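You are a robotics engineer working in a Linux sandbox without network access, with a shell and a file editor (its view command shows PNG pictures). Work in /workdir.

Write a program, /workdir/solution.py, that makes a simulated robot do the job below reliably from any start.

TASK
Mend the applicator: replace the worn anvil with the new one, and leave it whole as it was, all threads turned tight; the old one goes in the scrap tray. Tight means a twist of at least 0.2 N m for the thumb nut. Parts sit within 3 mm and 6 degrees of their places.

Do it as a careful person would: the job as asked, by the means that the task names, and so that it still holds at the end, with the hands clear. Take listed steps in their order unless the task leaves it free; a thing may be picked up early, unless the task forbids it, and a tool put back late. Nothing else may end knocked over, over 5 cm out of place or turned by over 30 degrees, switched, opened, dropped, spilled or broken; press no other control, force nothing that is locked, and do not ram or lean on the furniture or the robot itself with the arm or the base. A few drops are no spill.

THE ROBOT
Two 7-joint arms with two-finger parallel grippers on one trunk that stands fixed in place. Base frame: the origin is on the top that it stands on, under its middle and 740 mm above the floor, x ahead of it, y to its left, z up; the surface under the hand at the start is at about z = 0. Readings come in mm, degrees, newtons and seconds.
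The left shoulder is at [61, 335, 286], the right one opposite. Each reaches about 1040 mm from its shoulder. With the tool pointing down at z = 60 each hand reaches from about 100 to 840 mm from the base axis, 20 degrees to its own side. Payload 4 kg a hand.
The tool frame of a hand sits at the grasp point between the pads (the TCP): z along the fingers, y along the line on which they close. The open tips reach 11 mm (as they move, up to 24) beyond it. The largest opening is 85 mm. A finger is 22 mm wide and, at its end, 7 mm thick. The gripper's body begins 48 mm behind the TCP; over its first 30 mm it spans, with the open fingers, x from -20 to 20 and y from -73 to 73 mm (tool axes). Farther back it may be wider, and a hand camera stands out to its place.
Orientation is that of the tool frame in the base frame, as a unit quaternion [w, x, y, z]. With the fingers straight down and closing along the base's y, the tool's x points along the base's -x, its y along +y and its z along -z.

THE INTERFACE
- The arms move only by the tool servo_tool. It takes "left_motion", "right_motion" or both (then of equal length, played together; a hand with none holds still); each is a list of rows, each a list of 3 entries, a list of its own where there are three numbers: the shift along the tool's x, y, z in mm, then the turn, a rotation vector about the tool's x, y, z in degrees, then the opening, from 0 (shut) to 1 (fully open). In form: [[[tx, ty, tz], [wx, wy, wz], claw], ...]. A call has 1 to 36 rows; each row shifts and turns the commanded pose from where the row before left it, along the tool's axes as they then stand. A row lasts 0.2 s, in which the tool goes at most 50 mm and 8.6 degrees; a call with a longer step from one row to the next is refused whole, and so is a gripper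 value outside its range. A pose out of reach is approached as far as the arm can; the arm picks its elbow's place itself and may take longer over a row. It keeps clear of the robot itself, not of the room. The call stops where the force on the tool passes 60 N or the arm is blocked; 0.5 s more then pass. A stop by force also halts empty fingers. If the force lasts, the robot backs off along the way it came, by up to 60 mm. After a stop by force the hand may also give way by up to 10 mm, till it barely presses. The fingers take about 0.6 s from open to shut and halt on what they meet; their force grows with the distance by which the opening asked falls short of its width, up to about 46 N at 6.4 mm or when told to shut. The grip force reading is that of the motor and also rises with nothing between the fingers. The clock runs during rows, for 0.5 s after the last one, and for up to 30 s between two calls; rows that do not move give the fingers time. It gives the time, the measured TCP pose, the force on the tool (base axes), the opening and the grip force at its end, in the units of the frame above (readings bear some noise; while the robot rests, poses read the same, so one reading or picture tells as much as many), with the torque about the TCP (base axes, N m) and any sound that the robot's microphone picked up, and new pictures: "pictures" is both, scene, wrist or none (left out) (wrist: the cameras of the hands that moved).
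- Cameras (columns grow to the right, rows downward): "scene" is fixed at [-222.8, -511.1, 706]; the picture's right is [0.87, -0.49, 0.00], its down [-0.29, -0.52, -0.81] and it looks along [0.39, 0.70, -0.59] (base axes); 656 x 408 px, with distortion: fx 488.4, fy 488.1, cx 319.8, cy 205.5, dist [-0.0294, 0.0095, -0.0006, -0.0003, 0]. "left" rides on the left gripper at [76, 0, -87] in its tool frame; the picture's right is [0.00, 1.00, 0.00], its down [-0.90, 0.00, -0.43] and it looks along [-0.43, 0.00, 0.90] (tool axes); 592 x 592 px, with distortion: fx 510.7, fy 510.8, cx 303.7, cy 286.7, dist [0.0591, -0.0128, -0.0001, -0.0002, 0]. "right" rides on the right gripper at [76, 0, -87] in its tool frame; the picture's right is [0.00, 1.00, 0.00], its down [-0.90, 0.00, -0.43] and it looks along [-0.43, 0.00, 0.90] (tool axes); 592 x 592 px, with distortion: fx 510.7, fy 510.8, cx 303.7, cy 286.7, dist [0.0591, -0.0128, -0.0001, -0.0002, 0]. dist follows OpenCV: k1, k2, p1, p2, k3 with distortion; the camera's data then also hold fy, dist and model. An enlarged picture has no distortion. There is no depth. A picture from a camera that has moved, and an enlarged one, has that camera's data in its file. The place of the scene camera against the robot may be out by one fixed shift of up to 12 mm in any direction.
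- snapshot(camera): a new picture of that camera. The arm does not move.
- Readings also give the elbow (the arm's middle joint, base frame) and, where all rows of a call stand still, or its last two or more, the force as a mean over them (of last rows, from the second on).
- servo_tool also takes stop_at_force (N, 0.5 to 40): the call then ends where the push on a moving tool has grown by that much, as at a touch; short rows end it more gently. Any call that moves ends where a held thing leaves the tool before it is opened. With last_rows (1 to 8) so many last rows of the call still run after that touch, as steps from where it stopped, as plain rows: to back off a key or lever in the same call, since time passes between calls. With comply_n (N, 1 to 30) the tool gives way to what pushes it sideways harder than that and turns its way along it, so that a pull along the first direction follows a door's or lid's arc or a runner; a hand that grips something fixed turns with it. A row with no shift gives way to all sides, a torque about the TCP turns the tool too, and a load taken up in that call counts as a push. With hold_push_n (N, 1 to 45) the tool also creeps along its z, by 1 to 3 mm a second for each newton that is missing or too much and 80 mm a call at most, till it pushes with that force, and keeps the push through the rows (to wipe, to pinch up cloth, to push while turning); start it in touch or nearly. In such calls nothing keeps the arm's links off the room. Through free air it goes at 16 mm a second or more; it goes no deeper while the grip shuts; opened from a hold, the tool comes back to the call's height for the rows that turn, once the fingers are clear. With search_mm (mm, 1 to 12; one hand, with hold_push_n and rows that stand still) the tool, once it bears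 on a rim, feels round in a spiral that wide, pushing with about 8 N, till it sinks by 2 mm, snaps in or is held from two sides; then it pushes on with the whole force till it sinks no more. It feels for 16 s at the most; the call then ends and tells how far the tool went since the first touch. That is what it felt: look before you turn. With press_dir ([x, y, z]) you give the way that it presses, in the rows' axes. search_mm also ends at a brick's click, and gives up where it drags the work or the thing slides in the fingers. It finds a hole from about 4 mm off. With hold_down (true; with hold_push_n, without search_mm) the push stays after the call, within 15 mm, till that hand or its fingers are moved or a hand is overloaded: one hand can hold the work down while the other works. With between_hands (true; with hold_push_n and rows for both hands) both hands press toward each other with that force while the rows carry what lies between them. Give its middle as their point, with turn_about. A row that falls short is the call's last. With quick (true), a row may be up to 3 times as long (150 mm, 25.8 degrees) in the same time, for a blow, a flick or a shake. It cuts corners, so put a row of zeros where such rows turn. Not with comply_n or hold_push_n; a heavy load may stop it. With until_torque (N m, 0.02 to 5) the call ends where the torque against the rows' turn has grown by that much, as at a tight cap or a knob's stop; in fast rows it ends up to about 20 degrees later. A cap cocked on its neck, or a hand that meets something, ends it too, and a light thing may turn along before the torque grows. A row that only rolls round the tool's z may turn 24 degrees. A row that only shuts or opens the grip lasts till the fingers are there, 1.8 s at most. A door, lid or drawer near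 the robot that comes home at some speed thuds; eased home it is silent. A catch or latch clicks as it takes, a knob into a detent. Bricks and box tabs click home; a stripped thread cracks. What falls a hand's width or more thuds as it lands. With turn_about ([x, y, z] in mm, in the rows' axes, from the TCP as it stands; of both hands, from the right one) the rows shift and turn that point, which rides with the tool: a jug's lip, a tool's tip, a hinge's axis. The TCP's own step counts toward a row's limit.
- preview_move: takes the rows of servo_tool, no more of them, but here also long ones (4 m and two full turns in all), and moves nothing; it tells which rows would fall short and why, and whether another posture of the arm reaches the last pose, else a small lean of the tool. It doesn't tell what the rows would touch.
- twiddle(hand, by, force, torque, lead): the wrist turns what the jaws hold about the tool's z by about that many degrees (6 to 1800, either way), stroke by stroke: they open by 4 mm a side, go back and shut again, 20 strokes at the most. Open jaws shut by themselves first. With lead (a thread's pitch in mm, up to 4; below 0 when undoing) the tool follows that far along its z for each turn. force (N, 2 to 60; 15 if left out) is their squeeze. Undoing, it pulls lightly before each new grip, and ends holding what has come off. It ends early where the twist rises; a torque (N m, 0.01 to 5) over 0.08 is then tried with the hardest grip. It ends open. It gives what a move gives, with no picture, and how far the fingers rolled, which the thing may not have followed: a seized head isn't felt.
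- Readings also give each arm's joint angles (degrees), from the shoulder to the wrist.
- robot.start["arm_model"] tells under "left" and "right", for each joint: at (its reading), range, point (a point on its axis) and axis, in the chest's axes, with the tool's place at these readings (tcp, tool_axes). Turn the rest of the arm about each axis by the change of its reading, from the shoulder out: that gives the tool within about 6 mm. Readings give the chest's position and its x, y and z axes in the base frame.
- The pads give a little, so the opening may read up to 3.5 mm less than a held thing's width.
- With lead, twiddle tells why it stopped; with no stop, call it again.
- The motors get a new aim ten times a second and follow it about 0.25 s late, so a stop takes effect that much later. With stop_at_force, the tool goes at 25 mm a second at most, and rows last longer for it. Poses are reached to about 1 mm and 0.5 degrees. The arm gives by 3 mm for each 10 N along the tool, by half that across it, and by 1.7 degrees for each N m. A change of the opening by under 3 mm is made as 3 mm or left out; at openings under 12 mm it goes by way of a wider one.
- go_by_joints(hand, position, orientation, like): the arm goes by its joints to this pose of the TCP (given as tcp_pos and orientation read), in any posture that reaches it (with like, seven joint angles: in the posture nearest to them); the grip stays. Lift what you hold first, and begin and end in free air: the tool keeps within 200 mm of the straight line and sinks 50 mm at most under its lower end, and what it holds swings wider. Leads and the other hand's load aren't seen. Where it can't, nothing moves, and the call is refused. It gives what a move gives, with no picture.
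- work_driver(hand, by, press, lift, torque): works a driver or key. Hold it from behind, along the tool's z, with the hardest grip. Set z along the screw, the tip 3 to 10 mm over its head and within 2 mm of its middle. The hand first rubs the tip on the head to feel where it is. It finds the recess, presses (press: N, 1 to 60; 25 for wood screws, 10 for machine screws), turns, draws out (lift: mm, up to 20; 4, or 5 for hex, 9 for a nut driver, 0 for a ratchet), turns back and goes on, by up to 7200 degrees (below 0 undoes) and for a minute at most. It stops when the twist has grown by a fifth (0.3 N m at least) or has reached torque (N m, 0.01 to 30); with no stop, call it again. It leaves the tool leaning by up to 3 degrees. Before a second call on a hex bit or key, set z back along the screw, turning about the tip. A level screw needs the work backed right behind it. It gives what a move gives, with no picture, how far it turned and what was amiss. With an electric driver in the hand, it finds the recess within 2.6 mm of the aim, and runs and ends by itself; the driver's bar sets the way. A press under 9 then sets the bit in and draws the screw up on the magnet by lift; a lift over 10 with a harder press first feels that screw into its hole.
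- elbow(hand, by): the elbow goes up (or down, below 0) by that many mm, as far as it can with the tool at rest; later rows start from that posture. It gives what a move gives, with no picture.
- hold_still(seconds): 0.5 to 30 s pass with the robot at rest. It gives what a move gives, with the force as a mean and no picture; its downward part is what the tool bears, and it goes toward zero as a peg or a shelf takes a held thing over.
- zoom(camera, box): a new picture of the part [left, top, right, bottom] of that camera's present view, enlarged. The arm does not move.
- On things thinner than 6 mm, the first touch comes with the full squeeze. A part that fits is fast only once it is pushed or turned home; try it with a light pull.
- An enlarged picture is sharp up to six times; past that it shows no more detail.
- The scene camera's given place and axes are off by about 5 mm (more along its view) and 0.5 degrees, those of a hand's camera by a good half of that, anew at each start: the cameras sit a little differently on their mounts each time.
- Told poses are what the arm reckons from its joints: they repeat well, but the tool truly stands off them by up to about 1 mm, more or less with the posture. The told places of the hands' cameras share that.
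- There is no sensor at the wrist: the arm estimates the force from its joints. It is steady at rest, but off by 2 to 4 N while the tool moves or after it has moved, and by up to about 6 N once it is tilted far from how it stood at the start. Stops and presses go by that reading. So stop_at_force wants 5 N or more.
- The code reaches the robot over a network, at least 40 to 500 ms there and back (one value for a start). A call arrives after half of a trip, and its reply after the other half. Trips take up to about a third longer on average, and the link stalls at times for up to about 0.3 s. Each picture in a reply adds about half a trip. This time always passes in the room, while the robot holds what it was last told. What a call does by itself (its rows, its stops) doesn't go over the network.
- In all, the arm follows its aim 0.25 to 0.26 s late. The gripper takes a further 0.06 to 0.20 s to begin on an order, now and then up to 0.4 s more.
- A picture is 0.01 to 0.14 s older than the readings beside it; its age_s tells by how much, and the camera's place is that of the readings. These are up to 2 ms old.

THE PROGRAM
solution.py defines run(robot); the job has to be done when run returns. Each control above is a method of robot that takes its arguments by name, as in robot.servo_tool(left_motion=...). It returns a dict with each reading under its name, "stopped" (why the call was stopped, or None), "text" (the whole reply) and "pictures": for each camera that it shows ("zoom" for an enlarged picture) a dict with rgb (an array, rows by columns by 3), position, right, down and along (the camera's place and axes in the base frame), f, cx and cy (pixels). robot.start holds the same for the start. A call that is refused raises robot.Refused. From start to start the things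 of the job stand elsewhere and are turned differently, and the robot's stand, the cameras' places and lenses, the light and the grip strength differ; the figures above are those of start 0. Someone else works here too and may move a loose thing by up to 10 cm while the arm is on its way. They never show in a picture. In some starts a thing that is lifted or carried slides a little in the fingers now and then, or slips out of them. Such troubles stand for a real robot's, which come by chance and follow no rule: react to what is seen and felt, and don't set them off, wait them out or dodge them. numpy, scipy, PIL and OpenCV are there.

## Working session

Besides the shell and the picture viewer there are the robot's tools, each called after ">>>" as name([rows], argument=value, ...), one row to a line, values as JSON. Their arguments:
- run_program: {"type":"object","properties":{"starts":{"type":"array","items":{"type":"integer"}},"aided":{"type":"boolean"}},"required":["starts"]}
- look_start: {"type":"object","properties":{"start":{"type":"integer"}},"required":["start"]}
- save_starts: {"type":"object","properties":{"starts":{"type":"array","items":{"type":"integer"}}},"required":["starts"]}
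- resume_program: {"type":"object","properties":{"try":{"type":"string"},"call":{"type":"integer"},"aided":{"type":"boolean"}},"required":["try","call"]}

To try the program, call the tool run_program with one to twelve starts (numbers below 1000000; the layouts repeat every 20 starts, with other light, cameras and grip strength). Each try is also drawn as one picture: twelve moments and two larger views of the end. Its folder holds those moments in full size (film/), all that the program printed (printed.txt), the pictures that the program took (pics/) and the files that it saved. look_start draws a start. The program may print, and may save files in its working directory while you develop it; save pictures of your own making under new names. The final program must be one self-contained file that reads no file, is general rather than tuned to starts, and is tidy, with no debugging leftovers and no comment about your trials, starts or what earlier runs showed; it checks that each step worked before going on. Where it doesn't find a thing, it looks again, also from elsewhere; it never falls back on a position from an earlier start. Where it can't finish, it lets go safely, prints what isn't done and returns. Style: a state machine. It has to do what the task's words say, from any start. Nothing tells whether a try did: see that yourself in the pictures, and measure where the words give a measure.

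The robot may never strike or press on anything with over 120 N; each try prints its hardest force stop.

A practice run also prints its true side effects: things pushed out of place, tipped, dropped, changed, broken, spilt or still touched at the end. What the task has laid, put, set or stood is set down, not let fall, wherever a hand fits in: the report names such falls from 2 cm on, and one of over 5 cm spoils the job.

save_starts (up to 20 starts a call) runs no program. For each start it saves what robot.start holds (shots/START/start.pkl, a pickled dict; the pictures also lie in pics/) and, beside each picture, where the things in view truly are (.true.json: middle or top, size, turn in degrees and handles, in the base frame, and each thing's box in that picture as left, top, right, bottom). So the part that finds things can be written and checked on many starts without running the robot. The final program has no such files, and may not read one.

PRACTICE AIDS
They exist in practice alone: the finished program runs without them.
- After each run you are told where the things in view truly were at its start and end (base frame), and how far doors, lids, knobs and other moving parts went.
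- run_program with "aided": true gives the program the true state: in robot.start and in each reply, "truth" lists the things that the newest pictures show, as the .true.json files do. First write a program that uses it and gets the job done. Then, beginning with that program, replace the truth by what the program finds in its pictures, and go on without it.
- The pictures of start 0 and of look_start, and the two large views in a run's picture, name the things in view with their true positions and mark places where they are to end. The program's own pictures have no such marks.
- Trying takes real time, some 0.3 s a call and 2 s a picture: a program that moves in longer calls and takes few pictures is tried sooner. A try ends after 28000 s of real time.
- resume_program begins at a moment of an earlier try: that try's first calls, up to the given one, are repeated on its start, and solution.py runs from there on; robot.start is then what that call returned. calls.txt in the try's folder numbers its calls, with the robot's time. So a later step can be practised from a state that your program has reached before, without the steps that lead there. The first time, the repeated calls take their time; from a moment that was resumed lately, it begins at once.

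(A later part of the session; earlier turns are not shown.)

```bash
cd /workdir; cat src/70_cell.py
```

```text
# ---------------------------------------------------------------- what the robot knows of the bench

LOOKOUTS = [downward(place, yaw) for place, yaw in (
    ((230, 230, 340), 0), ((210, 50, 340), -90), ((380, -100, 340), -90), ((200, 170, 340), -175),
    ((130, 90, 340), -215), ((120, 20, 340), -20), ((190, 230, 340), -110), ((250, -20, 340), -150))]
HUBS = [(170, 60), (250, 20), (200, 160), (230, -120), (255, -200), (215, -165)]
LANES = [(80, 10), (120, 10), (120, 0), (165, 10), (165, 0), (220, 10), (220, 0), (290, 10), (290, 0)]

# How far a thing may be off what is known of it: in mm along, and degrees about, three axes.
ON_BENCH = (3, 3, 0.4, 0.05, 0.05, 5)
IN_NEST = (1, 1, 0.5, 0.05, 0.05, 0.5)
IN_SEAT = (0.7, 0.7, 0.4, 0.2, 0.2, 1)
OVER_SEAT = (1, 1, 5, 3, 3, 2)
IN_HAND = (0.8, 0.3, 0.5, 0.2, 0.5, 0.8)
SLID = (2.5, 0.3, 4, 0.3, 6, 2.5)
FALLEN = (2, 2, 3, 7, 7, 7)


class Cell:
    """The things on the bench, and the ways of looking at them and moving among them."""

    def __init__(self, arm):
        self.arm, self.parts, self.held, self.hold = arm, {}, None, None
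        self.awaited = set()  # parts on the bench whose planned grasps have to stay free
        self.fixtures, self.ground, self.frame, self.nest, self.tray = [TRUNK], None, None, None, None

    def bodies(self, *without):
        """Everything known that is not in the hand."""
        return [body for body in (*self.fixtures, *self.parts.values())
                if body is not self.held and body not in without]

    def seated(self):
        return [part for part in self.parts.values() if part.where == "seat"]

    def off_seat(self, part):
        """The part's pose, seen from its seat."""
        return (self.frame.pose @ part.seat).inverse() @ part.pose

    def holds(self):
        return self.held is not None and abs(self.arm.width - self.held.grasp.width) < 3

    # Seeing

    def look(self, point=None, half=None):
        view = self.arm.look(point, half)
        if self.held:
            self.held.pose = self.arm.aim @ self.hold
            view.near_bodies.append(Body(self.held.shape, self.held.pose))
        return view

    def look_at(self, body, margin=12):
        if body is self.held:
            body.pose = self.arm.aim @ self.hold
        return self.look(body.middle, body.shape.radius + margin)

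    def sees(self, view, body, *spreads, axes=Pose()):
        """Fits the body to the picture; says whether it is there. If not, its pose is kept.
        A wider spread, given second, counts only where it fits clearly better."""
        others, needed, found = self.bodies(body), 0.25, None
        for spread in spreads:
            trial = Body(body.shape, body.pose)
            support = fit([view], trial, others, spread, axes)
            if support > needed and (body is self.held or support + agreement([view], trial, others) > 0.6):
                needed, found = support + 0.1, trial.pose
            else:
                needed = max(needed, 0.35)
        body.pose = found or body.pose
        return found is not None

    def sees_frame(self, view):
        """Fits the frame to the picture, and with it all that sits in it."""
        seated, inward = self.seated(), self.frame.pose.inverse()
        whole = Body(Shape(*FRAME.solids, *(solid.moved(inward @ part.pose)
                                            for part in seated for solid in part.shape.solids)), self.nest.pose)
        if fit([view], whole, self.bodies(self.frame, *seated), IN_NEST) < 0.2:
            return False
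        for part in seated:
            part.pose = whole.pose @ inward @ part.pose
        self.frame.pose = whole.pose
        return True

    def sees_held(self, view):
        """Fits the held part to the picture, and notes how it lies in the hand."""
        view.near_bodies.pop()
        part, tool, found = self.held, self.arm.aim, False
        for slide in (0, 8, 16) if self.holds() else ():
            part.pose = (tool @ self.hold).raised(-slide)
            found = self.sees(view, part, *([SLID] if slide else [IN_HAND, SLID]), axes=tool)
            if found:
                self.hold = tool.inverse() @ part.pose
                break
        part.pose = tool @ self.hold
        view.near_bodies.append(Body(part.shape, part.pose))
        return found

    def sees_in_place(self, part):
        """Takes a close picture; says whether the part is about where it is thought to be."""
        if part.where != "seat":
            return self.sees(self.look_at(part), part, ON_BENCH)
        view = self.look_at(part, 45)
        return self.sees_frame(view) and self.sees(view, part, IN_SEAT, OVER_SEAT)

    # Moving

    def route(self, goal, then=(), load=None):
        """Poses that lead up, across and down to the goal, clear of everything; or None.

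        The arm must be able to go on through `then`. `load` is points that ride with the tool.
        """
        room, points = Room(self.bodies()), hand_points(round(self.arm.opening))
        if self.held:
            load = self.hold.points(self.held.shape.outline)
        points = points if load is None else np.vstack([points, load])
        room.allow(self.arm.aim.raised(max(0, 290 - self.arm.aim.points(points)[:, 2].min())).points(points))
        refusals = 0
        for (level, spare), hub in itertools.product(LANES, (None, *HUBS)):
            across = [pose.raised(max(0, level - pose.points(points)[:, 2].min())) for pose in (self.arm.aim, goal)]
            if hub:
                across[1:1] = [Pose((*hub, pose.p[2]), pose.R) for pose in across]
            steps = glide(across, 15, 6)
            if room.clears(steps, points, spare) and all(np.hypot(*wrist_of(step)[:2]) > 210 for step in steps):
                if self.arm.reaches([*across, goal, *then]):
                    return [*across, across[-1], goal]
                refusals += 1
                if refusals == 5:
                    break
        return None

    def go_to(self, goal):
        """Goes there if there is a clear way; says whether there was."""
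        route = self.route(goal)
        if route:
            self.arm.sweep(route)
        return bool(route)

    def travel(self, goal):
        if not self.go_to(goal):
            raise Setback("no clear way leads to the next pose")

    # Planning

    def room_for(self, part, at_seat):
        """The room for handling a part. At its seat its grasps are known to clear the applicator,
        and the new anvil is not handled till the frame is bare."""
        ignored = self.seated() if at_seat or part.name == "new anvil" else []
        return Room(self.bodies(part, *ignored, self.frame if at_seat else None))

    def place_for(self, part, grasp, destination, rest, spare=0.0):
        """A pose of the part, so resting, to which this grasp can bring it; or None.
        With no room to spare, the finger tips may touch down a little before the part does."""
        def reachable(place, shifts):
            further = [in_easy_reach(place @ other, 125, spare, shifts) for other in onward]
            return in_easy_reach(place @ grasp, 125, spare, shifts) & (not onward or np.any(further, 0))

        def suits(place):
            tool = place @ grasp
            return (room.admits(tool.raised(early), grasp.opening, spare, 125)
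                    and room.clears([tool.raised(z) for z in (25, 50, 75)], hand)
                    and (not onward or any(room.admits(place @ g, g.opening, spare, 125) for g in onward))
                    and (destination != "bench" or self.spares_awaited(part, place)))

        hand, early, onward = hand_points(grasp.opening), 0 if spare > 0 else 3, []
        room = self.room_for(part, destination == "seat")
        if destination == "bench":
            if (rest @ grasp).points(hand)[:, 2].min() < -early:
                return None
            if rest is part.kind.rests[0] or angle_between(part.pose.R[2], rest.R[2]) < 45:
                onward = part.kind.onward_grasps(rest)
            free = self.ground.bare & ~Room(self.bodies(part)).footprints()
            places = parking_places(part, rest, free, {self.tray, *self.awaited} - {part}, reachable)
        else:
            places = tray_places(self.tray) if destination == "tray" else [self.frame.pose @ part.seat]
        load, refused = grasp.inverse().points(part.shape.outline), []
        for place in filter(suits, itertools.islice(places, 5000)):
            tool = place @ grasp
            if all(distance > 60 or angle > 25 for distance, angle in map(tool.gap_to, refused)):
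                if self.route(tool.raised(40), [tool, tool @ HOVER], load):
                    return place
                refused.append(tool)
                if len(refused) == 8:
                    break
        return None

    def spares_awaited(self, part, place):
        """Whether, with a part parked there, the awaited parts can still be taken."""
        return all(Room([Body(part.shape, place)]).clears(way_in(other.pose @ other.grasp),
                                                          hand_points(other.grasp.opening + 12))
                   for other in self.awaited - {part})

    def plan(self, part, destination):
        """Sets the part's grasp for a move, and gives its destination: the one asked for, or the
        bench if no grasp suits both ends and it has to be righted or taken from a better place.
        Gives None if no grasp has room."""
        def awkwardness(hold):
            pose, grasp = hold
            return round(max(lean_of(pose @ grasp), lean_of(rest @ grasp)) / 5
                         + max(0, winding_of(pose @ grasp) - 120) / 25 + 2 * part.failed_grasps.count(grasp))

        kind, at_seat = part.kind, part.where == "seat"
        room, poses = self.room_for(part, at_seat), [part.pose] if at_seat else part.alike(part.pose)
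        moves = [(destination, kind.rests[0], kind.grasps)]
        moves += [("bench", rest, kind.grasps if at_seat else kind.pinches) for rest in kind.rests]
        for spare, (goal, rest, grasps) in itertools.product((0, -3, -12), moves):
            holds = [(pose, grasp) for grasp in grasps for pose in poses
                     if max(lean_of(pose @ grasp), lean_of(rest @ grasp)) < STEEPEST]
            fitting = ((pose, grasp) for pose, grasp in sorted(holds, key=awkwardness)
                       if room.admits(pose @ grasp, grasp.opening, spare))
            placeless = set()
            for pose, grasp in itertools.islice((hold for hold in fitting if hold[1] not in placeless), 12):
                part.pose, self.arm.opening = pose, grasp.opening
                if self.route(pose @ grasp @ HOVER, [pose @ grasp]):
                    if self.place_for(part, grasp, goal, rest, 4 if goal != "seat" and spare == 0 else 0):
                        part.grasp = grasp
                        return goal
                    placeless.add(grasp)
        return None

    def plan_clearing(self, part, destination):
        """Gives a parked part without which this one has room, with its removal planned; or None."""
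        for other in self.bodies(part, *self.fixtures):
            if other.where == "bench" and np.linalg.norm(other.middle - part.middle) < 200:
                del self.parts[other.name]
                has_room = self.plan(part, destination)
                self.parts[other.name] = other
                if has_room:
                    self.awaited.add(part)
                    if self.plan(other, "bench"):
                        return other
        return None

    # Searching

    def open_up(self):
        """Gets the empty fingers out of the picture."""
        if not self.held and self.arm.opening < WIDEST:
            self.arm.grip(WIDEST)

    def lookouts(self):
        """Goes from one high viewpoint to the next, and yields a picture from each."""
        for pose in sorted(LOOKOUTS[:4], key=lambda pose: self.arm.aim.gap_to(pose)[1]) + LOOKOUTS[4:]:
            if self.go_to(pose):
                self.open_up()
                yield self.look()

    def views_round(self, target, half=None):
        """Yields pictures of so many mm round a point, from up to three sides."""
        relaxed, known = relaxed_yaw(downward(target, 0)), self.bodies()
        sides, room = ((-85, -105, -60), (0, -25, 25), (100, 75, 125)), Room(known)
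        for windings in sides[::-1] if coordinates(self.arm.aim)[5] > relaxed else sides:
            for lean, distance, winding in itertools.product((0, -20, 15), (290, 400), windings):
                tool = downward((0, 0, 0), relaxed + winding) @ Pose(R=rotation("y", lean))
                tool = tool.shifted(target - (tool @ self.arm.mount).points((0, 0, distance)))
                eye = (tool @ self.arm.mount).p
                if (in_easy_reach(tool) and room.clears([tool], hand_points(WIDEST))
                        and trace(known, eye, unit([target - eye]))[0] > distance - 100 and self.go_to(tool)):
                    self.open_up()
                    yield self.look(target, half) if half else self.look()
                    break

    def examine(self, body, near, rests, period, tilts=(), guesses=()):
        """Looks for a body near a point: at the guessed poses, in its rests, or else at any of the tilts."""
        views, known = list(self.views_round(near, 2.5 * body.shape.radius + 15)), self.bodies(body)
        lattice, found = Lattice(views, body.shape, near, known, self.ground), []

        def try_poses(poses, spread, handicap=0.0):
            for trial in (Body(body.shape, pose) for pose in poses):
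                merit = fit(views, trial, known, spread) - handicap
                if merit > 0.27 and agreement(views, trial, known) > 0.3:
                    found.append((merit, trial.pose))

        if views:
            resting = lattice.likely_poses(spins_of([rest.R for rest in rests], period), 5, resting=True)
            try_poses(guesses, OVER_SEAT)
            try_poses(resting, ON_BENCH)
            if tilts and len(views) > 1 and all(merit < 0.55 for merit, _ in found):
                leaning = lattice.likely_poses(spins_of(tilts, period), 8, resting=False)
                try_poses(resting[:2] + leaning, FALLEN, handicap=0.08)
        if found:
            body.pose = max(found, key=lambda entry: entry[0])[1]
        return bool(found)

    def find(self, body, rests, period, tilts=(), near=None):
        """Searches the bench for a body, first round a point if one is given; says whether it is found."""
        first = [] if near is None else itertools.islice(self.views_round(near), 1)
        tried = []
        for view in itertools.chain(first, self.lookouts()):
            for odds, pose, _ in candidates([view], body.shape, rests, period, self.bodies(body), self.ground):
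                point = pose.points(body.shape.middle)
                if odds > 0.25 and all(np.linalg.norm(point - other) > 1.5 * body.shape.radius for other in tried):
                    tried.append(point)
                    if self.examine(body, point, rests, period, tilts):
                        return True
        return False

    def find_tray(self, near=None):
        if not self.find(self.tray, [Pose()], 180, near=near):
            raise Setback("the scrap tray is not to be seen")

    def find_part(self, part, near=None):
        """Finds a part that has fallen or been moved, and notes where it now is."""
        kind, seat = part.kind, self.frame.pose @ part.seat
        ways = kind.rests, kind.period, kind.tilts()
        by_seat = near is not None and np.linalg.norm((near - seat.p)[:2]) < 40
        if not (by_seat and self.examine(part, seat.points(part.shape.middle), *ways, [seat, seat.raised(7)])
                or self.find(part, *ways, near)):
            raise Setback(f"the {part.name} is not to be found")
        part.pose = min(part.alike(part.pose), key=lambda pose: seat.gap_to(pose)[1])
        off, in_tray = self.off_seat(part), self.tray.pose.inverse().points(part.middle)
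        if np.hypot(*off.p[:2]) < 4 and part.pose.p[2] < kind.mouth - 1 and seat.gap_to(part.pose)[1] < 15:
            part.where = "seat"
        elif part.name == "worn anvil" and np.all(np.abs(in_tray) < (45, 60, 35)):
            part.where = "tray"
        else:
            part.where = "bench"

    def survey(self):
        """Finds the leaflet, the applicator and the bare bench, and calibrates the camera."""
        views = []
        for view in self.lookouts():
            views.append(view)
            if len(views) < 4:
                continue
            self.arm.camera.balance(views)
            self.ground, leaflet = Ground(views), find_leaflet(views)
            self.fixtures = [TRUNK, leaflet] if leaflet else [TRUNK]
            found = candidates(views, APPLICATOR, [Pose()], 360, self.fixtures, self.ground)
            if leaflet and found and found[0][0] > 1:
                break
        else:
            raise Setback("the applicator or its leaflet is not to be seen")
        _, pose, view = found[0]
        applicator = Body(APPLICATOR, pose)
        fit([view], applicator, self.fixtures, (4, 4, 2, 0.05, 0.05, 4))
        finger_views = [self.arm.look_at_fingers()]
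        views = list(self.views_round(applicator.pose.points((0, 0, 55)), 110))
        finger_views.append(self.arm.look_at_fingers())
        if len(views) < 2 or calibrate(views, applicator, finger_views) < 0.35 or abs(applicator.pose.p[2]) > 3:
            raise Setback("the camera could not be calibrated on the applicator")
        self.frame, self.nest = Body(FRAME, applicator.pose), Body(NEST, applicator.pose)
        self.fixtures += [self.frame, self.nest]
        for name in KINDS.keys() - {"new anvil"}:
            self.parts[name] = part = Part(name, Pose(), "seat")
            part.pose = self.frame.pose @ part.seat
```

```bash
cd /workdir; cat src/80_job.py; cat dev/mk.py dev/x_drop.py dev/spy.py dev/dbg.py
```

```text
# ---------------------------------------------------------------- the job

COVERS = ["keeper", "guide", "far nut", "near nut", "ram"]
LIGHT_GRIP = NUT_WIDTH - 3.5
TIGHT = 0.2  # N m: the twist that a nut must withstand
PULL = 15  # N: enough to lift any part, too little to lift the frame
MOST_MOVES, MOST_SETBACKS = 60, 20


class Job:
    """The state machine. Each state is a method that gives the next state, or None at the end."""

    def __init__(self, robot):
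        self.robot, self.arm = robot, Arm(robot)
        self.cell = Cell(self.arm)
        self.part = self.destination = self.goal = None
        self.moves = self.setbacks = 0

    def run(self):
        state = self.prepare
        while state:
            try:
                state = state()
            except (Setback, self.robot.Refused) as trouble:
                print(f"{state.__name__}: {trouble}")
                self.setbacks += 1
                if state == self.give_up:
                    state = self.report
                else:
                    state = self.recover if self.setbacks <= MOST_SETBACKS else self.give_up

    # Getting ready

    def prepare(self):
        self.arm.stow_other_arm()
        self.arm.move(self.arm.aim.raised(max(0, 360 - self.arm.aim.p[2])))
        return self.survey

    def survey(self):
        cell = self.cell = Cell(self.arm)
        cell.survey()
        cell.tray, anvil = Body(TRAY, Pose()), Part("new anvil", Pose(), "bench")
        cell.find_tray()
        cell.fixtures.append(cell.tray)
        cell.find_part(anvil)
        cell.parts[anvil.name] = anvil
        if cell.plan(anvil, "seat"):
            cell.awaited.add(anvil)
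        return self.choose

    def choose(self):
        """Picks the next part to move: what has fallen, then off from the top down, then on from
        the bottom up."""
        parts = self.cell.parts
        moves = [(name, "bench") for name, part in parts.items() if part.where == "bench" and not part.stands()]
        if parts["worn anvil"].where != "tray":
            moves += [(name, "bench") for name in COVERS[::-1] if parts[name].where == "seat"]
            moves.append(("worn anvil", "tray"))
        else:
            moves += [(name, "seat") for name in ["new anvil", *COVERS] if not parts[name].home]
        if not moves:
            return self.finish
        self.part, self.destination = parts[moves[0][0]], moves[0][1]
        self.moves += 1
        return self.plan if self.moves <= MOST_MOVES else self.give_up

    # Taking a part

    def plan(self):
        """Chooses a grasp. If none has room, a part that is in the way is moved first."""
        cell, part = self.cell, self.part
        destination = cell.plan(part, self.destination)
        if destination:
            self.destination = destination
            return self.approach
        neighbour = cell.plan_clearing(part, self.destination)
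        if neighbour is None:
            raise Setback(f"no grasp of the {part.name} has room")
        self.part, self.destination = neighbour, "bench"
        return self.approach

    def approach(self):
        cell, part = self.cell, self.part
        expected = part.pose
        cell.travel(part.pose @ part.grasp @ HOVER)
        if not cell.sees_in_place(part):
            raise Setback(f"the {part.name} is not where it was")
        distance, angle = expected.gap_to(part.pose)
        return self.choose if distance > 5 or angle > 8 else self.take

    def take(self):
        part, arm = self.part, self.arm
        tool, part.home = part.pose @ part.grasp, False
        self.cell.awaited.discard(part)
        arm.move(tool @ HOVER, tool @ Pose((0, 0, -28)))
        if arm.feel(tool, 12) > 2.5:
            raise Setback(f"the fingers met something on their way to the {part.name}")
        if part.where == "seat" and part.kind is NUT_KIND:
            return self.screw_on if self.destination == "seat" else self.unscrew
        return self.lift

    def stroke_ends(self, axis):
        """How far, either way, the hand has room to turn from this pose round a nut."""
        room, ends = self.cell.room_for(self.part, True), []
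        for way in (-1, 1):
            poses = {}
            for turn in way * np.arange(12, 130, 12):
                if not room.admits(axis.spun(turn), WIDEST / 2, winding=125):
                    break
                poses[turn] = [axis.spun(turn), axis.spun(turn).raised(130)]
            ends.append(next((turn for turn in reversed(poses) if self.arm.reaches(poses[turn])), 0))
        if ends[1] - ends[0] < 30:
            raise Setback("the hand has no room to turn the nut")
        return ends

    def nut_axis(self, rise):
        """The upright hand's pose round the nut, once that has risen so far off its seat."""
        part = self.part
        tool = part.pose @ part.grasp
        return downward(tool.p, coordinates(tool)[5]).raised(rise - self.cell.off_seat(part).p[2])

    def unscrew(self):
        arm, part = self.arm, self.part
        rise, grip = self.cell.off_seat(part).p[2], 0
        back, forth = self.stroke_ends(self.nut_axis(rise))
        while rise < THREAD + 4 * PITCH:
            axis = self.nut_axis(min(rise, THREAD))
            arm.wind(axis.spun(back), NUT_OPENING)
            rise += PITCH * arm.wind(axis.spun(forth), grip) / 360
            grip = LIGHT_GRIP
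            if rise > THREAD and arm.feel(arm.aim.raised(6), 10, slack=3) < 3:
                part.pose = arm.aim @ part.grasp.inverse()
                return self.lift
        raise Setback(f"the {part.name} does not come off")

    def lift(self):
        cell, part, arm = self.cell, self.part, self.arm
        arm.grip(0)
        if abs(arm.width - part.grasp.width) > 3:
            raise Setback(f"the fingers closed to {arm.width:.0f} mm on the {part.name}")
        free = arm.aim @ HOVER
        if part.where == "seat":
            free = arm.aim.raised(max(0, cell.frame.pose.p[2] + part.kind.mouth + 8 - part.pose.p[2]))
        cell.held, cell.hold, part.where = part, part.grasp.inverse(), "hand"
        if arm.feel(free, PULL, slack=4) > 4:
            raise Setback(f"the {part.name} is held fast")
        if not cell.sees_held(cell.look_at(part)):
            raise Setback(f"the {part.name} is not to be seen in the hand")
        return self.carry

    # Putting it somewhere

    def carry(self):
        cell, part = self.cell, self.part
        rests = part.kind.rests if self.destination == "bench" else part.kind.rests[:1]
        grasp = Grasp(cell.hold.inverse(), part.grasp.width, part.grasp.opening)
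        places = (cell.place_for(part, grasp, self.destination, rest, spare) for rest in rests for spare in (4, 0))
        self.goal = next(filter(None, places), None)
        if self.goal is None:
            raise Setback(f"the hand cannot bring the {part.name} to the {self.destination}")
        above = {"bench": 25, "tray": 55, "seat": part.kind.mouth + 15 - part.seat.p[2]}[self.destination]
        cell.travel(self.goal.raised(above) @ cell.hold.inverse())
        return self.insert if self.destination == "seat" else self.set_down

    def set_down(self):
        cell, part, arm = self.cell, self.part, self.arm
        if self.destination == "tray":
            expected = cell.tray.pose
            if not cell.sees(cell.look(), cell.tray, ON_BENCH):
                cell.find_tray(cell.tray.middle)
            if expected.gap_to(cell.tray.pose)[0] > 5:
                return self.carry
        if not cell.sees_held(cell.look_at(part)) and not cell.holds():
            raise Setback(f"the {part.name} has left the hand")
        tool = self.goal @ cell.hold.inverse()
        arm.move(tool.raised(arm.aim.p[2] - tool.p[2]))
        if arm.feel(tool.raised(-4), 8, slack=7) > 9 + 10 * len(part.failed_grasps):
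            cell.ground.bare &= ~Room([Body(part.shape, self.goal)]).footprints()
            raise Setback(f"the {part.name} met something above the {self.destination}")
        return self.release

    def insert(self):
        cell, part, arm = self.cell, self.part, self.arm
        depth = THREAD - 0.9 if part.kind is NUT_KIND else 0
        above = part.kind.mouth + 4 - part.seat.p[2] - depth
        for attempt, nudge in enumerate(((0, 0), (0, 0), (0, 0.8), (0, -0.8), (0.8, 0), (-0.8, 0))):
            for _ in range(3):
                view = cell.look_at(part, 45)
                if not cell.sees_held(view) or not cell.sees_frame(view):
                    raise Setback(f"the {part.name} and its seat are not both to be seen")
                if part.grasp.gap_to(cell.hold.inverse())[1] > (4 if attempt else 10):
                    raise Setback(f"the {part.name} has turned in the fingers")
                self.goal = cell.frame.pose @ part.seat.shifted((*nudge, depth))
                tool = self.goal @ cell.hold.inverse()
                distance, angle = arm.aim.gap_to(tool.raised(above))
                if distance < 0.5 and angle < 0.4:
                    break
                arm.move(tool.raised(above))
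            if arm.feel(tool.raised(-3), 12, slack=5) < 5:
                return self.release
            arm.move(tool.raised(above))
        raise Setback(f"the {part.name} does not go into its seat")

    def screw_on(self):
        """Runs the nut down with a light grip. It may take up to a turn for the thread to catch."""
        arm, rise = self.arm, self.cell.off_seat(self.part).p[2]
        back, forth = self.stroke_ends(self.nut_axis(rise))
        while rise > -1.2 * PITCH:
            axis = self.nut_axis(max(rise, 0))
            arm.wind(axis.spun(forth), NUT_OPENING)
            rise -= PITCH * arm.wind(axis.spun(back), LIGHT_GRIP) / 360
        return self.tighten

    def tighten(self):
        """Turns the nut with the hardest grip till the pads slip on it, which limits the twist.
        That twist is measured against the readings of the open hand, in two strokes."""
        arm, part, axis = self.arm, self.part, self.nut_axis(0)
        back, forth = self.stroke_ends(axis)
        arm.wind(axis.spun(back), NUT_OPENING)
        idle, tight_strokes = [], 0
        for _ in range(10):
            idle += arm.twists_along(min(48, forth - back), 6)
            arm.grip(0)
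            twists = arm.twists_along(-min(48, forth - back))
            arm.grip(NUT_OPENING)
            tight_strokes += np.percentile(twists, 75) - np.mean(idle) > TIGHT
            if tight_strokes == 2:
                self.goal, part.home = part.pose.raised(-self.cell.off_seat(part).p[2]), True
                return self.release
        raise Setback(f"the {part.name} does not get tight")

    def release(self):
        cell, part, arm = self.cell, self.part, self.arm
        tight, part.home, part.pose = part.home, False, self.goal
        arm.grip(part.grasp.opening)
        cell.held, part.where = None, self.destination
        arm.move(arm.aim @ HOVER, step=20)
        if not cell.sees_in_place(part):
            raise Setback(f"the {part.name} is not where it was put")
        part.failed_grasps.clear()
        part.home = (part.where == "seat" and (tight or part.kind is not NUT_KIND)
                     and abs(cell.off_seat(part).p[2]) < 3.5)
        return self.choose

    # After a setback

    def recover(self):
        """Gets the hand clear. A part that is still in it is put on the bench, to be taken anew."""
        cell, part, arm = self.cell, self.part, self.arm
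        if part is None:
            return self.survey
        part.failed_grasps.append(part.grasp)
        arm.lift_elbow()
        if cell.held:
            arm.grip(0)
            part.pose = arm.aim @ cell.hold
            rise = np.clip(part.kind.mouth + 15 - part.pose.p[2], 0, 70)
            if cell.holds() and arm.feel(arm.aim.raised(rise), PULL, slack=4) < 4:
                self.destination = "bench"
                return self.carry
        cell.held = None
        arm.let_go()
        if arm.aim.p[2] < 200:
            arm.feel(arm.aim @ HOVER, PULL)
        return self.search

    def search(self):
        part = self.part
        part.where, part.home = "bench", False
        self.cell.find_part(part, np.minimum(part.middle, (np.inf, np.inf, 30)))
        return self.choose

    # Ending

    def finish(self):
        self.cell.travel(LOOKOUTS[1])
        return self.report

    def give_up(self):
        """Lowers what is in the hand till something bears it, lets go and draws back."""
        cell, arm = self.cell, self.arm
        if cell.holds():
            arm.feel(arm.aim.raised(-arm.aim.p[2]), 8)
            cell.held.where = "bench"
        cell.held = None
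        arm.let_go()
        arm.feel(arm.aim @ HOVER, PULL)
        cell.travel(LOOKOUTS[1])
        return self.report

    def report(self):
        parts = self.cell.parts
        undone = [f"the {name} is not fitted" for name in ["new anvil", *COVERS]
                  if name not in parts or not parts[name].home]
        if "worn anvil" not in parts or parts["worn anvil"].where != "tray":
            undone.insert(0, "the worn anvil is not in the scrap tray")
        print("Not done: " + "; ".join(undone) + "." if undone else
              "Done: the new anvil is in, both nuts are tight and the worn anvil is in the scrap tray.")


def run(robot):
    Job(robot).run()
import sys; sys.path.insert(0,'/workdir/dev')
from lib import source
upto=sys.argv[1]; open('/workdir/solution.py','w').write(source(upto)+''.join('\n\n'+open(f'/workdir/dev/{n}.py').read() for n in sys.argv[2:]))
import py_compile; py_compile.compile('/workdir/solution.py',cfile='/tmp/x.pyc',doraise=True)
# ---- dev only: lets parts go in mid-carry, to test the recovery
DROPPED, RNG, NOW = set(), np.random.default_rng(), {}
MOST_SETBACKS = 45
_carry, _send, _recover = Job.carry, Arm.send, Job.recover
def carry(job):
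    key = job.part.name, job.destination
    NOW['drop'] = key not in DROPPED and RNG.random() < P_DROP; DROPPED.add(key); NOW['job'] = job
    try: return _carry(job)
    finally: NOW['drop'] = False
def send(arm, rows, **stops):
    if NOW.get('drop') and len(rows) > 5:
        NOW['drop'] = False; k = int(RNG.integers(1, len(rows) - 2)); o = (NOW['job'].part.grasp.width + 10) / 85
        _send(arm, rows[:k] + [[a, b, o] for a, b, _ in rows[k:k + 3]]); _send(arm, rows_through([arm.aim, arm.aim], 0))
        log(f'!! DROP {NOW["job"].part.name} at row {k} of {len(rows)}'); return 'dropped on purpose'
    return _send(arm, rows, **stops)
Job.carry, Arm.send = carry, send
def run(robot):
    job = Job(Spy(robot)); state, last = job.prepare, []
    while state:
        try: state = state()
        except (Setback, robot.Refused) as trouble:
            print(f"{state.__name__}: {trouble}"); last.append((state.__name__, str(trouble), job.part and job.part.name))
            if len(last) > 45 or len(last) > 3 and len(set(last[-4:])) == 1: return job.report()
            state = job.recover
P_DROP = 0.6
# ---- dev only: logging wrapper
import pickle, time
np.set_printoptions(suppress=True, precision=1, linewidth=200)
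def log(*a):
    with open('log.txt', 'a') as f: print(*a, file=f)
class Spy:
    def __init__(s, robot):
        s.r = robot; s.start = robot.start; s.Refused = robot.Refused; s.n = 0; s.truth = robot.start.get('truth', []); s.t0 = time.time(); s.width = robot.start['right_gripper_width']
    def __getattr__(s, name):
        def call(**kw):
            s.n += 1
            try: r = getattr(s.r, name)(**kw)
            except s.Refused as e:
                log(f'  #{s.n} {name} REFUSED {e}'); raise
            if name == 'preview_move':
                if 'every row' not in r['text']: log(f'  #{s.n} preview', r['text'][:200].replace('\n', ' '))
            elif name in ('zoom', 'snapshot'):
                s.truth = r.get('truth', []); p = dict(r['pictures'].get('zoom') or r['pictures'][kw['camera']]); rgb = p.pop('rgb')
                s.pic = s.n
                pickle.dump({'pic': p, 'jpg': cv2.imencode('.jpg', rgb[..., ::-1], [cv2.IMWRITE_JPEG_QUALITY, 97])[1], 'truth': s.truth, 'width': s.width}, open(f'v{s.n:04d}.pkl', 'wb'))
                log(f'  #{s.n} zoom', kw.get('box'))
            else:
                h = 'left' if 'left_motion' in kw or kw.get('hand') == 'left' else 'right'
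                s.width = r['right_gripper_width']; c = coordinates(pose_in(r, h)); extra = {k: v for k, v in kw.items() if 'motion' not in k and k != 'hand'}
                log(f'  #{s.n} t{r["time"]:.0f} {name[:5]}{len(kw.get(h + "_motion", []))} {extra or ""}', c, 'F', np.array(r[h + '_wrist_force']), 'Tz %.2f' % r[h + '_wrist_torque'][2], 'w', r[h + '_gripper_width'], r[h + '_finger_force'],
                    'j', np.round(r[h + '_joint angles']).astype(int), 'e', np.round(r[h + '_elbow']).astype(int), r['stopped'] or '')
                more = [l for l in r['text'].split('\n') if not l.startswith(('stopped in', 'left_', 'right_', 'time', 'chest', 'right joints', 'left joints', 'truth'))]
                if more: log('     TEXT', ' | '.join(more)[:300])
            return r
        return call
STATES = 'prepare survey choose plan approach take unscrew lift carry set_down insert screw_on tighten release recover search inspect finish give_up'.split()
# ---- dev only: tracing
TRUTH = {'worn anvil': 'worn anvil', 'new anvil': 'new anvil', 'keeper': 'anvil keeper', 'guide': 'terminal guide', 'far nut': 'thumb nut', 'near nut': 'thumb nut', 'ram': 'applicator ram'}
SHAPES = {id(v): k for k, v in globals().items() if isinstance(v, Shape)}
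def pstr(P):
    return f'{P.p} yaw {heading(P.R[:, 0]):.2f} tilt {np.degrees(P.R[:2, 2])}'
_fit, _agreement = fit, agreement
def fit(views, body, others, spread, axes=Pose()):
    before = body.pose; s = _fit(views, body, others, spread, axes)
    d = Pose(before.points(body.shape.middle), axes.R).inverse().points(body.middle); r = axes.R.T @ before.R @ before.turn_to(body.pose)
    log(f'    fit {SHAPES.get(id(body.shape), "?")} sup {s:.2f} moved {np.round(d, 2).tolist()} {np.round(r, 2).tolist()} ->', pstr(body.pose))
    return s
def agreement(views, body, others):
    a = _agreement(views, body, others); log(f'    agree {a:.2f}'); return a
def dump(job, name):
    c, a = job.cell, job.arm; P = lambda p: None if p is None else (p.p, p.R)
    d = dict(state=name, call=job.robot.n, parts={n: (P(p.pose), p.where, P(p.grasp)) for n, p in c.parts.items()}, held=c.held and c.held.name, hold=P(c.hold),
             fixtures=[(SHAPES.get(id(b.shape)), P(b.pose)) for b in c.fixtures[1:]], bare=c.ground and np.packbits(c.ground.bare), bench=c.ground and np.packbits(c.ground.bench),
             error=P(a.camera.error), gain=a.camera.gain, mount=P(a.mount), aim=P(a.aim), opening=a.opening, lens={k: v for k, v in a.lens.items() if k != 'rgb'},
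             more={n: dict(home=p.home) for n, p in c.parts.items()}, part=job.part and job.part.name, destination=job.destination, goal=P(job.goal))
    pickle.dump(d, open(f's{job.robot.n:04d}_{name}.pkl', 'wb'))
def traced(name, f):
    def state(job, *a):
        log(f'== {name} {job.part and job.part.name} -> {job.destination} (call {job.robot.n}, real {time.time() - job.robot.t0:.0f})')
        if job.part:
            T = [t for t in job.robot.truth if t['name'] == TRUTH[job.part.name] and 'centre' in t]
            if T:
                t = min(T, key=lambda t: np.linalg.norm(t['centre'] - job.part.middle)); log('   TRUE', t['centre'], (t['yaw'] + 270) % 360 - 180, t['tilt'], 'mine', job.part.middle)
        dump(job, name)
        try: return f(job, *a)
        except Setback as e:
            log('!! SETBACK', name, e); raise
    state.__name__ = name; return state
for _n in STATES:
    if hasattr(Job, _n): setattr(Job, _n, traced(_n, getattr(Job, _n)))
def run(robot):
    if 'RESUME' in globals():
        import base64
        d = pickle.loads(base64.b64decode(RESUME)); robot.start.setdefault('pictures', {})['right'] = {**d['lens'], 'rgb': np.zeros((592, 592, 3))}
        if 'right_tcp_pos' not in robot.start: robot.start.update({k: v for k, v in robot.hold_still(seconds=0.5).items() if k != 'pictures'})
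    job = Job(Spy(robot))
    if 'RESUME' in globals(): resume(job)
    else: job.run()
def resume(job):
    import base64
    d = pickle.loads(base64.b64decode(RESUME)); c, a = job.cell, job.arm; P = lambda t: None if t is None else Pose(*t)
    job.robot.n = d['call']; a.camera.error, a.camera.gain, a.mounts, a.aim, a.opening = P(d['error']), d['gain'], [P(d['mount'])] * 20, P(d['aim']), d['opening']
    a.lens = {**d['lens'], 'rgb': np.zeros((592, 592, 3))}
    c.fixtures = [TRUNK] + [Body(globals()[n], P(p)) for n, p in d['fixtures']]
    for b in c.fixtures:
        if b.shape is FRAME: c.frame = b
        if b.shape is TRAY: c.tray = b
        if b.shape is NEST: c.nest = b
    for n, (p, w, g) in d['parts'].items(): c.parts[n] = Part(n, P(p), w); c.parts[n].grasp = P(g)
    for n, more in d.get('more', {}).items(): c.parts[n].__dict__.update(more)
    c.held = d['held'] and c.parts[d['held']]; c.hold = P(d['hold'])
    g = c.ground = Ground([]); n = GRID_SIZE.prod(); g.bare = np.unpackbits(d['bare'])[:n].reshape(GRID_SIZE) > 0; g.bench = np.unpackbits(d['bench'])[:n].reshape(GRID_SIZE)
    job.part, job.destination, job.goal = d['part'] and c.parts[d['part']], d['destination'], P(d['goal'])
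    job.prepare = getattr(job, d['state']); job.run()
```

```bash
cd /workdir; cat dev/lg.sh dev/sm.py dev/rp.py; ls runs/023_start84 | head -5; grep -n '^!!\|^== ' runs/023_start84/log.txt | tail -40
```

```text
#!/bin/bash
# lg.sh run [from-pattern] [n lines]
sed -E 's/stopped in row ([0-9]+) \(right hand\): /R\1 /; s/the force on the tool changed by as much as was asked/TOUCH/; s/ +/ /g; s/\[ /[/g; s/ \]/]/g; s/\{.stop_at_force.: ([0-9.]+)\}/f\1/; s/-0\.0([],])/0\1/g; s/ e \[[^]]*\]//' /workdir/runs/$1/log.txt | { if [ -n "$2" ]; then sed -n "/$2/,\$p"; else cat; fi; } | head -${3:-60} | cut -c1-${W:-190}
"""compact summary of a batch: python dev/sm.py 020"""
import sys,glob,re,collections
for d in sorted(glob.glob(f'/workdir/runs/{sys.argv[1]}_*')):
    L=open(d+'/log.txt').read().split('\n'); seq=[]; tz=[]; el=0; ins=collections.Counter(); st=''; texts=set(); nut=[]
    for i,l in enumerate(L):
        if l.startswith('== '):
            w=l.split(); st=w[1]; name=l.split(' ->')[0].split(' ',2)[2]; dest=l.split('-> ')[1].split()[0]; call=re.search(r'call (\d+)',l)[1]
            if st=='approach': seq.append(''.join(x[0] for x in name.split())+'>'+dest[0])
            if st=='choose' and 'nut' in name and dest=='seat' and 'TRUE' in L[i+1]: nut.append(L[i+1].split(']')[1].split()[0])
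            if st=='search': seq.append('S')
            if st=='tighten': tz.append(0)
        if l.startswith('!!'): seq.append(f'!{st}@{call}')
        if st=='insert' and 'stop_at_force' in l: ins[name]+=1
        if st=='tighten' and ' servo1 ' in l and ' w 3' in l: tz[-1]+=1
        m=re.search(r" e \[([^\]]*)\]",l)
        if m and st!='prepare': el=min(el,int(m[1].split()[1]))
        if 'TEXT' in l and 'out of reach' not in l and not l.split('TEXT')[1].strip().startswith(('stops so','hardest')): texts.add(l.split('TEXT')[1].strip()[:60])
    print(d.split('_')[-1],' '.join(seq),'| tight strokes',tz,'nut yaw',nut,'ins',[f'{k}:{v}' for k,v in ins.items() if v>1],'elbow',el,list(texts),re.findall(r'real (\d+)',' '.join(L))[-1]+'s')
# replay helpers
import sys,os; sys.path.insert(0,'/workdir/dev')
from lib import *
G=load(); globals().update({k:v for k,v in G.items() if not k.startswith('__')})
def PP(t): return None if t is None else Pose(*t)
def state(run,call):
    f=[f for f in sorted(glob.glob(f'/workdir/runs/{run}/s[0-9]*.pkl'),key=lambda f:(f.split('/')[-1][:5],os.path.getmtime(f))) if int(f.split('/')[-1][1:5])<call][-1]; d=pickle.load(open(f,'rb'))
    class A: pass
    a=A(); a.camera=Camera(); a.camera.error=PP(d['error']); a.camera.gain=d['gain']; a.mount=PP(d['mount']); a.aim=PP(d['aim']); a.opening=d['opening']; a.reaches=lambda p:True
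    c=Cell(a); c.fixtures=[TRUNK]+[Body(G[n],PP(p)) for n,p in d['fixtures']]
    for b in c.fixtures:
        if b.shape is FRAME: c.frame=b
        if b.shape is TRAY: c.tray=b
        if b.shape is NEST: c.nest=b
    for n,(p,w,g) in d['parts'].items(): c.parts[n]=Part(n,PP(p),w); c.parts[n].grasp=PP(g)
    for n,m in d.get('more',{}).items(): c.parts[n].__dict__.update(m)
    c.held=d['held'] and c.parts[d['held']]; c.hold=PP(d['hold']); c.d=d
    if d['bare'] is not None:
        g=c.ground=Ground([]); n=GRID_SIZE.prod(); g.bare=np.unpackbits(d['bare'])[:n].reshape(GRID_SIZE)>0; g.bench=np.unpackbits(d['bench'])[:n].reshape(GRID_SIZE)
    return c
def pic(run,call,c,width=None):
    d=pickle.load(open(f'/workdir/runs/{run}/v{call:04d}.pkl','rb')); v=View({**d['pic'],'rgb':cv2.imdecode(d['jpg'],1)[...,::-1]},c.arm.camera); v.truth=d['truth']
    c.arm.aim=v.told@c.arm.mount.inverse(); v.near_bodies=[Body(fingers_shape(round(width or d.get('width',85))),c.arm.aim)]
    if c.held: c.held.pose=c.arm.aim@c.hold; v.near_bodies.append(Body(c.held.shape,c.held.pose))
    return v
def calls(run): return [int(f[-8:-4]) for f in sorted(glob.glob(f'/workdir/runs/{run}/v*.pkl'))]
def raw(v,gamma=.75): return (255*(np.clip(v.raw[::-1,::-1,::-1],0,255)/255)**gamma).astype(np.uint8).copy()
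def wire(v,bodies,near=True):
    im=raw(v)[::-1,::-1].copy(); g=np.stack(np.meshgrid(*map(np.arange,v.size)),-1).reshape(-1,2)
    dist,which,col,nrm=trace(list(bodies)+(v.near_bodies if near else []),v.pose.p,v.rays(g)); k=(which*50+np.round(nrm@[3,5,7]/3)).reshape(v.size[::-1])
    e=(k!=np.roll(k,1,0))|(k!=np.roll(k,1,1)); im[e]=(0,255,255); return im[::-1,::-1].copy()
def pstr(P): return f'{P.p} yaw {heading(P.R[:, 0]):.2f} tilt {np.degrees(P.R[:2, 2])}'
if __name__=='__main__':
    run=sys.argv[1]; ims=[]; L=[]
    for a in sys.argv[2:]:
        if '_' in a: run=a; continue
        n=int(a.rstrip('r')); c=state(run,n+ (1 if a.endswith('n') else 0)); v=pic(run,n,c); ims.append(raw(v) if a.endswith('r') else wire(v,c.bodies()[1:])); L.append(f'{run} {a}')
    os.system('rm -f /workdir/pics/m.png'); montage(ims,min(len(ims),4),size=400 if len(ims)>3 else 500,labels=L)
calls.txt
film
film.png
log.txt
pics
583:== plan worn anvil -> bench (call 342, real 1747)
585:== approach worn anvil -> bench (call 344, real 1773)
591:== take worn anvil -> bench (call 347, real 1783)
595:== lift worn anvil -> bench (call 349, real 1786)
602:== carry worn anvil -> bench (call 352, real 1792)
607:!! DROP worn anvil at row 15 of 25
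608:!! SETBACK carry dropped on purpose
609:== recover worn anvil -> bench (call 356, real 1803)
613:== search worn anvil -> bench (call 358, real 1810)
646:== choose worn anvil -> bench (call 371, real 1868)
648:== plan worn anvil -> bench (call 371, real 1868)
650:== approach worn anvil -> bench (call 374, real 1899)
656:== take worn anvil -> bench (call 377, real 1909)
660:== lift worn anvil -> bench (call 379, real 1913)
667:== carry worn anvil -> bench (call 382, real 1922)
670:== set_down worn anvil -> bench (call 385, real 1929)
677:== release worn anvil -> bench (call 388, real 1937)
684:== choose worn anvil -> bench (call 391, real 1942)
686:== plan worn anvil -> bench (call 391, real 1942)
688:== approach worn anvil -> bench (call 393, real 1943)
696:== take worn anvil -> bench (call 397, real 1951)
700:== lift worn anvil -> bench (call 399, real 1954)
707:== carry worn anvil -> bench (call 402, real 1963)
717:== set_down worn anvil -> bench (call 410, real 1988)
724:== release worn anvil -> bench (call 413, real 1998)
731:== choose worn anvil -> bench (call 416, real 2004)
733:== plan worn anvil -> tray (call 416, real 2004)
3585:!! SETBACK plan no grasp of the worn anvil has room
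3586:== recover worn anvil -> tray (call 3266, real 5166)
3596:== search worn anvil -> tray (call 3270, real 5173)
3868:!! SETBACK search the worn anvil is not to be found
3869:== recover worn anvil -> tray (call 3540, real 5507)
3875:== search worn anvil -> tray (call 3542, real 5510)
4147:!! SETBACK search the worn anvil is not to be found
4148:== recover worn anvil -> tray (call 3812, real 5798)
4154:== search worn anvil -> tray (call 3814, real 5801)
4426:!! SETBACK search the worn anvil is not to be found
4427:== recover worn anvil -> tray (call 4084, real 6073)
4433:== search worn anvil -> tray (call 4086, real 6076)
4705:!! SETBACK search the worn anvil is not to be found
```

```bash
cd /workdir; sed -n '700,745p;3584,3602p' runs/023_start84/log.txt | cut -c1-290
```

```text
== lift worn anvil -> bench (call 399, real 1954)
   TRUE [403.0, -44.0, 7.0] 135.0 94 mine [404.4 -44.8   7.2]
  #400 t782 servo1  [421.8 -60.5  24.9  33.6  33.7 -44.8] F [-3.9 -1.4  1.8] Tz -0.12 w 13.9 37.2 j [  2  61 -16  87 -28  64 141] e [ 429 -322  489] 
  #401 t785 servo10 {'stop_at_force': 15} [445.5 -83.8  54.8  33.5  33.6 -44.8] F [-3.3  0.1 -1. ] Tz -0.13 w 13.9 36.1 j [  0  59 -16  83 -26  70 140] e [ 421 -336  501] 
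  #402 zoom [155, 203, 435, 484]
    fit WORN_ANVIL sup 0.61 moved [0.24, -0.24, 0.59] [0.05, -0.65, -0.72] -> [413.2 -52.4  38. ] yaw 118.68 tilt [ 40.9 -40. ]
    fit WORN_ANVIL sup 0.62 moved [0.26, -0.19, 0.46] [0.08, -1.3, -1.04] -> [413.2 -52.5  37.9] yaw 103.19 tilt [ 41.1 -39.9]
== carry worn anvil -> bench (call 402, real 1963)
   TRUE [427.0, -66.0, 38.0] 136.0 94 mine [428.6 -67.4  37.3]
  #405 t788 servo7  [430.8 -74.3 110.3  25.5  15.4 -34.3] F [-1.6  0.2 -0.2] Tz 0.09 w 13.9 37.0 j [  4  40 -17 100 -24  51 144] e [ 328 -317  610] 
  #406 t790 servo7  [409.2 -60.4 117.6  13.8 -12.1 -18.7] F [-0.8 -0.8  0.1] Tz 0.11 w 13.9 36.8 j [ 31  24  -5 122  -9  17 134] e [ 209 -248  671] 
  #407 t792 servo7  [388.7 -46.1 124.5   1.9 -39.8  -3.2] F [ 0.2  1.1 -0.9] Tz 0.02 w 13.9 36.6 j [106  39  59 134   5   0 111] e [ -5 -67 608] 
  #408 t794 elbow0 {'by': 300} [388.7 -46.4 124.3   2.1 -39.7  -3.2] F [ 0.3  1.1 -1. ] Tz -0.01 w 13.9 36.7 j [106  39  59 134   5   0 111] e [ -4 -67 608] 
     TEXT right hand out of reach, approached as far as the arm can: row 1
  #409 t798 servo5  [385.5 -44.6  69.4  -0.  -44.3  -0.6] F [-1.5  0.1 -1.6] Tz 0.15 w 13.9 36.2 j [100  49  44 135 -46 -14 154] e [ 10 -15 561] 
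  #410 t799 elbow0 {'by': 300} [385.4 -44.1  69.7   0.1 -44.2  -0.6] F [-1.4  1.1 -1.4] Tz 0.02 w 13.9 37.1 j [ 90  44  29 134 -65 -24 175] e [ 65 -37 588] 
     TEXT right hand out of reach, approached as far as the arm can: row 1
== set_down worn anvil -> bench (call 410, real 1988)
   TRUE [427.0, -66.0, 38.0] 136.0 94 mine [428.6 -67.4  37.3]
  #411 zoom [154, 202, 434, 481]
    fit WORN_ANVIL sup 0.54 moved [-0.09, 0.03, 0.16] [0.01, -0.25, 0.02] -> [403.6 -44.9  24. ] yaw 0.05 tilt [-0.1  0.1]
    fit WORN_ANVIL sup 0.54 moved [-0.08, 0.03, 0.09] [0.04, -0.53, 0.04] -> [403.7 -44.9  24. ] yaw 0.01 tilt [-0.4  0.1]
  #412 t801 servo2  [387.  -44.2  70.3   0.1 -44.3  -0.6] F [-1.8  1.  -1.6] Tz -0.02 w 13.9 36.8 j [ 91  44  30 134 -64 -23 174] e [ 63 -36 587] 
  #413 t803 servo6 {'stop_at_force': 8} [386.9 -44.2  45.4   0.2 -44.6  -0.7] F [-0.7 -0.4  0.5] Tz 0.32 w 13.9 37.0 j [ 93  50  33 134 -52 -22 159] e [ 51  -7 555] stopped in row 6 (right hand): the force on the tool changed by as much as was asked; the commanded pose now lies on the row'
== release worn anvil -> bench (call 413, real 1998)
   TRUE [403.0, -44.0, 46.0] 179.0 2 mine [403.6 -44.9  45.5]
  #414 t804 servo1  [387.  -44.1  45.5  -0.  -44.   -0.6] F [ 0.1 -0.9 -0.4] Tz 0.33 w 24.0 0.1 j [ 93  50  34 134 -53 -21 160] e [ 50  -7 555] 
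  #415 t806 servo4  [355.5 -44.   78.   -0.  -44.   -0.6] F [-0.4  0.6 -2.8] Tz 0.06 w 24.0 0.0 j [107  48  47 136 -59 -11 164] e [-26 -28 566] 
  #416 zoom [186, 165, 403, 381]
    fit WORN_ANVIL sup 0.51 moved [-0.74, -0.07, -0.46] [-0.01, -0.03, -0.61] -> [404.3 -45.1  -0.5] yaw -0.61 tilt [-0.  0.]
    agree 0.84
== choose worn anvil -> bench (call 416, real 2004)
   TRUE [404.0, -44.0, 22.0] 179.0 0 mine [404.3 -45.1  21. ]
== plan worn anvil -> tray (call 416, real 2004)
   TRUE [404.0, -44.0, 22.0] 179.0 0 mine [404.3 -45.1  21. ]
  #417 preview right hand would fall short: row 1, 2, 3, 4, 5, 6, 7, 8 (row 1: the arm would meet the robot's body; short by 16.0 mm and 0.0 degrees; another posture of the arm reaches the last pose)
  #418 preview right hand would fall short: row 1, 2, 3, 4, 5, 6, 7, 8, 9, 10 (row 1: the arm would meet the robot's body; short by 16.0 mm and 0.0 degrees; another posture of the arm reaches the last pose)
  #419 preview right hand would fall short: row 1, 2, 3, 4 (row 1: the arm would meet the robot's body; short by 16.0 mm and 0.0 degrees; another posture of the arm reaches the last pose)
  #420 preview right hand would fall short: row 1, 2, 3, 4, 5, 6, 7 (row 1: the arm would meet the robot's body; short by 56.0 mm and 0.0 degrees; another posture of the arm reaches the last pose)
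  #421 preview right hand would fall short: row 1, 2, 3, 4, 5, 6, 7, 8, 9 (row 1: the arm would meet the robot's body; short by 56.0 mm and 0.0 degrees; another posture of the arm reaches the last pose)
  #422 preview right hand would fall short: row 1, 2, 3, 4, 5, 6, 7, 8 (row 1: the arm would meet the robot's body; short by 16.0 mm and 0.0 degrees; another posture of the arm reaches the last pose)
  #423 preview right hand would fall short: row 1, 2, 3, 4, 5, 6, 7, 8, 9, 10 (row 1: the arm would meet the robot's body; short by 16.0 mm and 0.0 degrees; another posture of the arm reaches the last pose)
  #424 preview right hand would fall short: row 1, 2, 3, 4 (row 1: the arm would meet the robot's body; short by 16.0 mm and 0.0 degrees; another posture of the arm reaches the last pose)
  #425 preview right hand would fall short: row 1, 2, 3, 4, 5, 6, 7 (row 1: the arm would meet the robot's body; short by 56.0 mm and 0.0 degrees; another posture of the arm reaches the last pose)
  #426 preview right hand would fall short: row 1, 2, 3, 4, 5, 6, 7, 8, 9 (row 1: the arm would meet the robot's body; short by 56.0 mm and 0.0 degrees; another posture of the arm reaches the last pose)
  #427 preview right hand would fall short: row 1 (row 1: the arm would meet the robot's body; short by 16.0 mm and 0.0 degrees; another posture of the arm reaches the last pose)
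  #3266 preview right hand would fall short: row 1, 2 (row 1: the arm would meet the robot's body; short by 101.0 mm and 0.0 degrees; another posture of the arm reaches the last pose)
!! SETBACK plan no grasp of the worn anvil has room
== recover worn anvil -> tray (call 3266, real 5166)
   TRUE [404.0, -44.0, 22.0] 179.0 0 mine [404.3 -45.1  21. ]
  #3267 t1518 elbow0 {'by': 300} [355.5 -43.9  77.9  -0.  -44.   -0.6] F [-0.2 -0.5 -1.3] Tz 0.19 w 24.0 0.0 j [103  45  40 136 -69 -16 174] e [  0 -36 581] 
     TEXT right hand out of reach, approached as far as the arm can: row 1
  #3268 t1519 servo10 {'stop_at_force': 15} [345.5 -43.7  88.2  -0.1 -44.   -0.5] F [-0.8 -1.2 -0.3] Tz 0.14 w 24.0 0.0 j [110  46  48 137 -72 -11 176] e [-37 -42 577] 
     TEXT right hand out of reach, approached as far as the arm can: row 4 (row 4: the arm would meet the robot's body; short by 3.0 mm and 0.0 degrees)
  #3269 t1520 servo7 {'stop_at_force': 15} [343.8 -43.6  89.2  -0.1 -44.   -0.6] F [-1.  -1.1  0.2] Tz 0.17 w 24.0 0.0 j [111  46  49 137 -72 -10 176] e [-42 -42 576] 
     TEXT right hand out of reach, approached as far as the arm can: row 2 (row 2: the arm would meet the robot's body; short by 4.0 mm and 0.0 degrees) | the right forearm leant on something, up to 7 N
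  #3270 t1521 servo6 {'stop_at_force': 15} [343.8 -43.6  89.3   0.  -44.   -0.5] F [-1.  -1.1  0.1] Tz 0.15 w 24.0 0.0 j [111  46  49 137 -72 -10 176] e [-42 -42 576] 
     TEXT right hand out of reach, approached as far as the arm can: row 1 (row 1: the arm would meet the robot's body; short by 5.0 mm and 0.0 degrees) | the right forearm leant on something, up to 7 N
== search worn anvil -> tray (call 3270, real 5173)
   TRUE [404.0, -44.0, 22.0] 179.0 0 mine [404.3 -45.1  21. ]
  #3271 preview right hand would fall short: row 1, 2, 3, 4 (row 1: the arm would meet the robot's body; short by 16.0 mm and 0.0 degrees; another posture of the arm reaches the last pose)
  #3272 preview right hand would fall short: row 1, 2, 3, 4, 5, 6 (row 1: the arm would meet the robot's body; short by 16.0 mm and 0.0 degrees; another posture of the arm reaches the last pose)
  #3273 preview right hand would fall short: row 1, 2, 3, 4 (row 1: the arm would meet the robot's body; short by 56.0 mm and 0.0 degrees; another posture of the arm reaches the last pose)
  #3274 preview right hand would fall short: row 1, 2, 3, 4, 5, 6 (row 1: the arm would meet the robot's body; short by 56.0 mm and 0.0 degrees; another posture of the arm reaches the last pose)
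  #3275 preview right hand would fall short: row 1, 2, 3, 4, 5, 6 (row 1: the arm would meet the robot's body; short by 56.0 mm and 0.0 degrees; another posture of the arm reaches the last pose)
```

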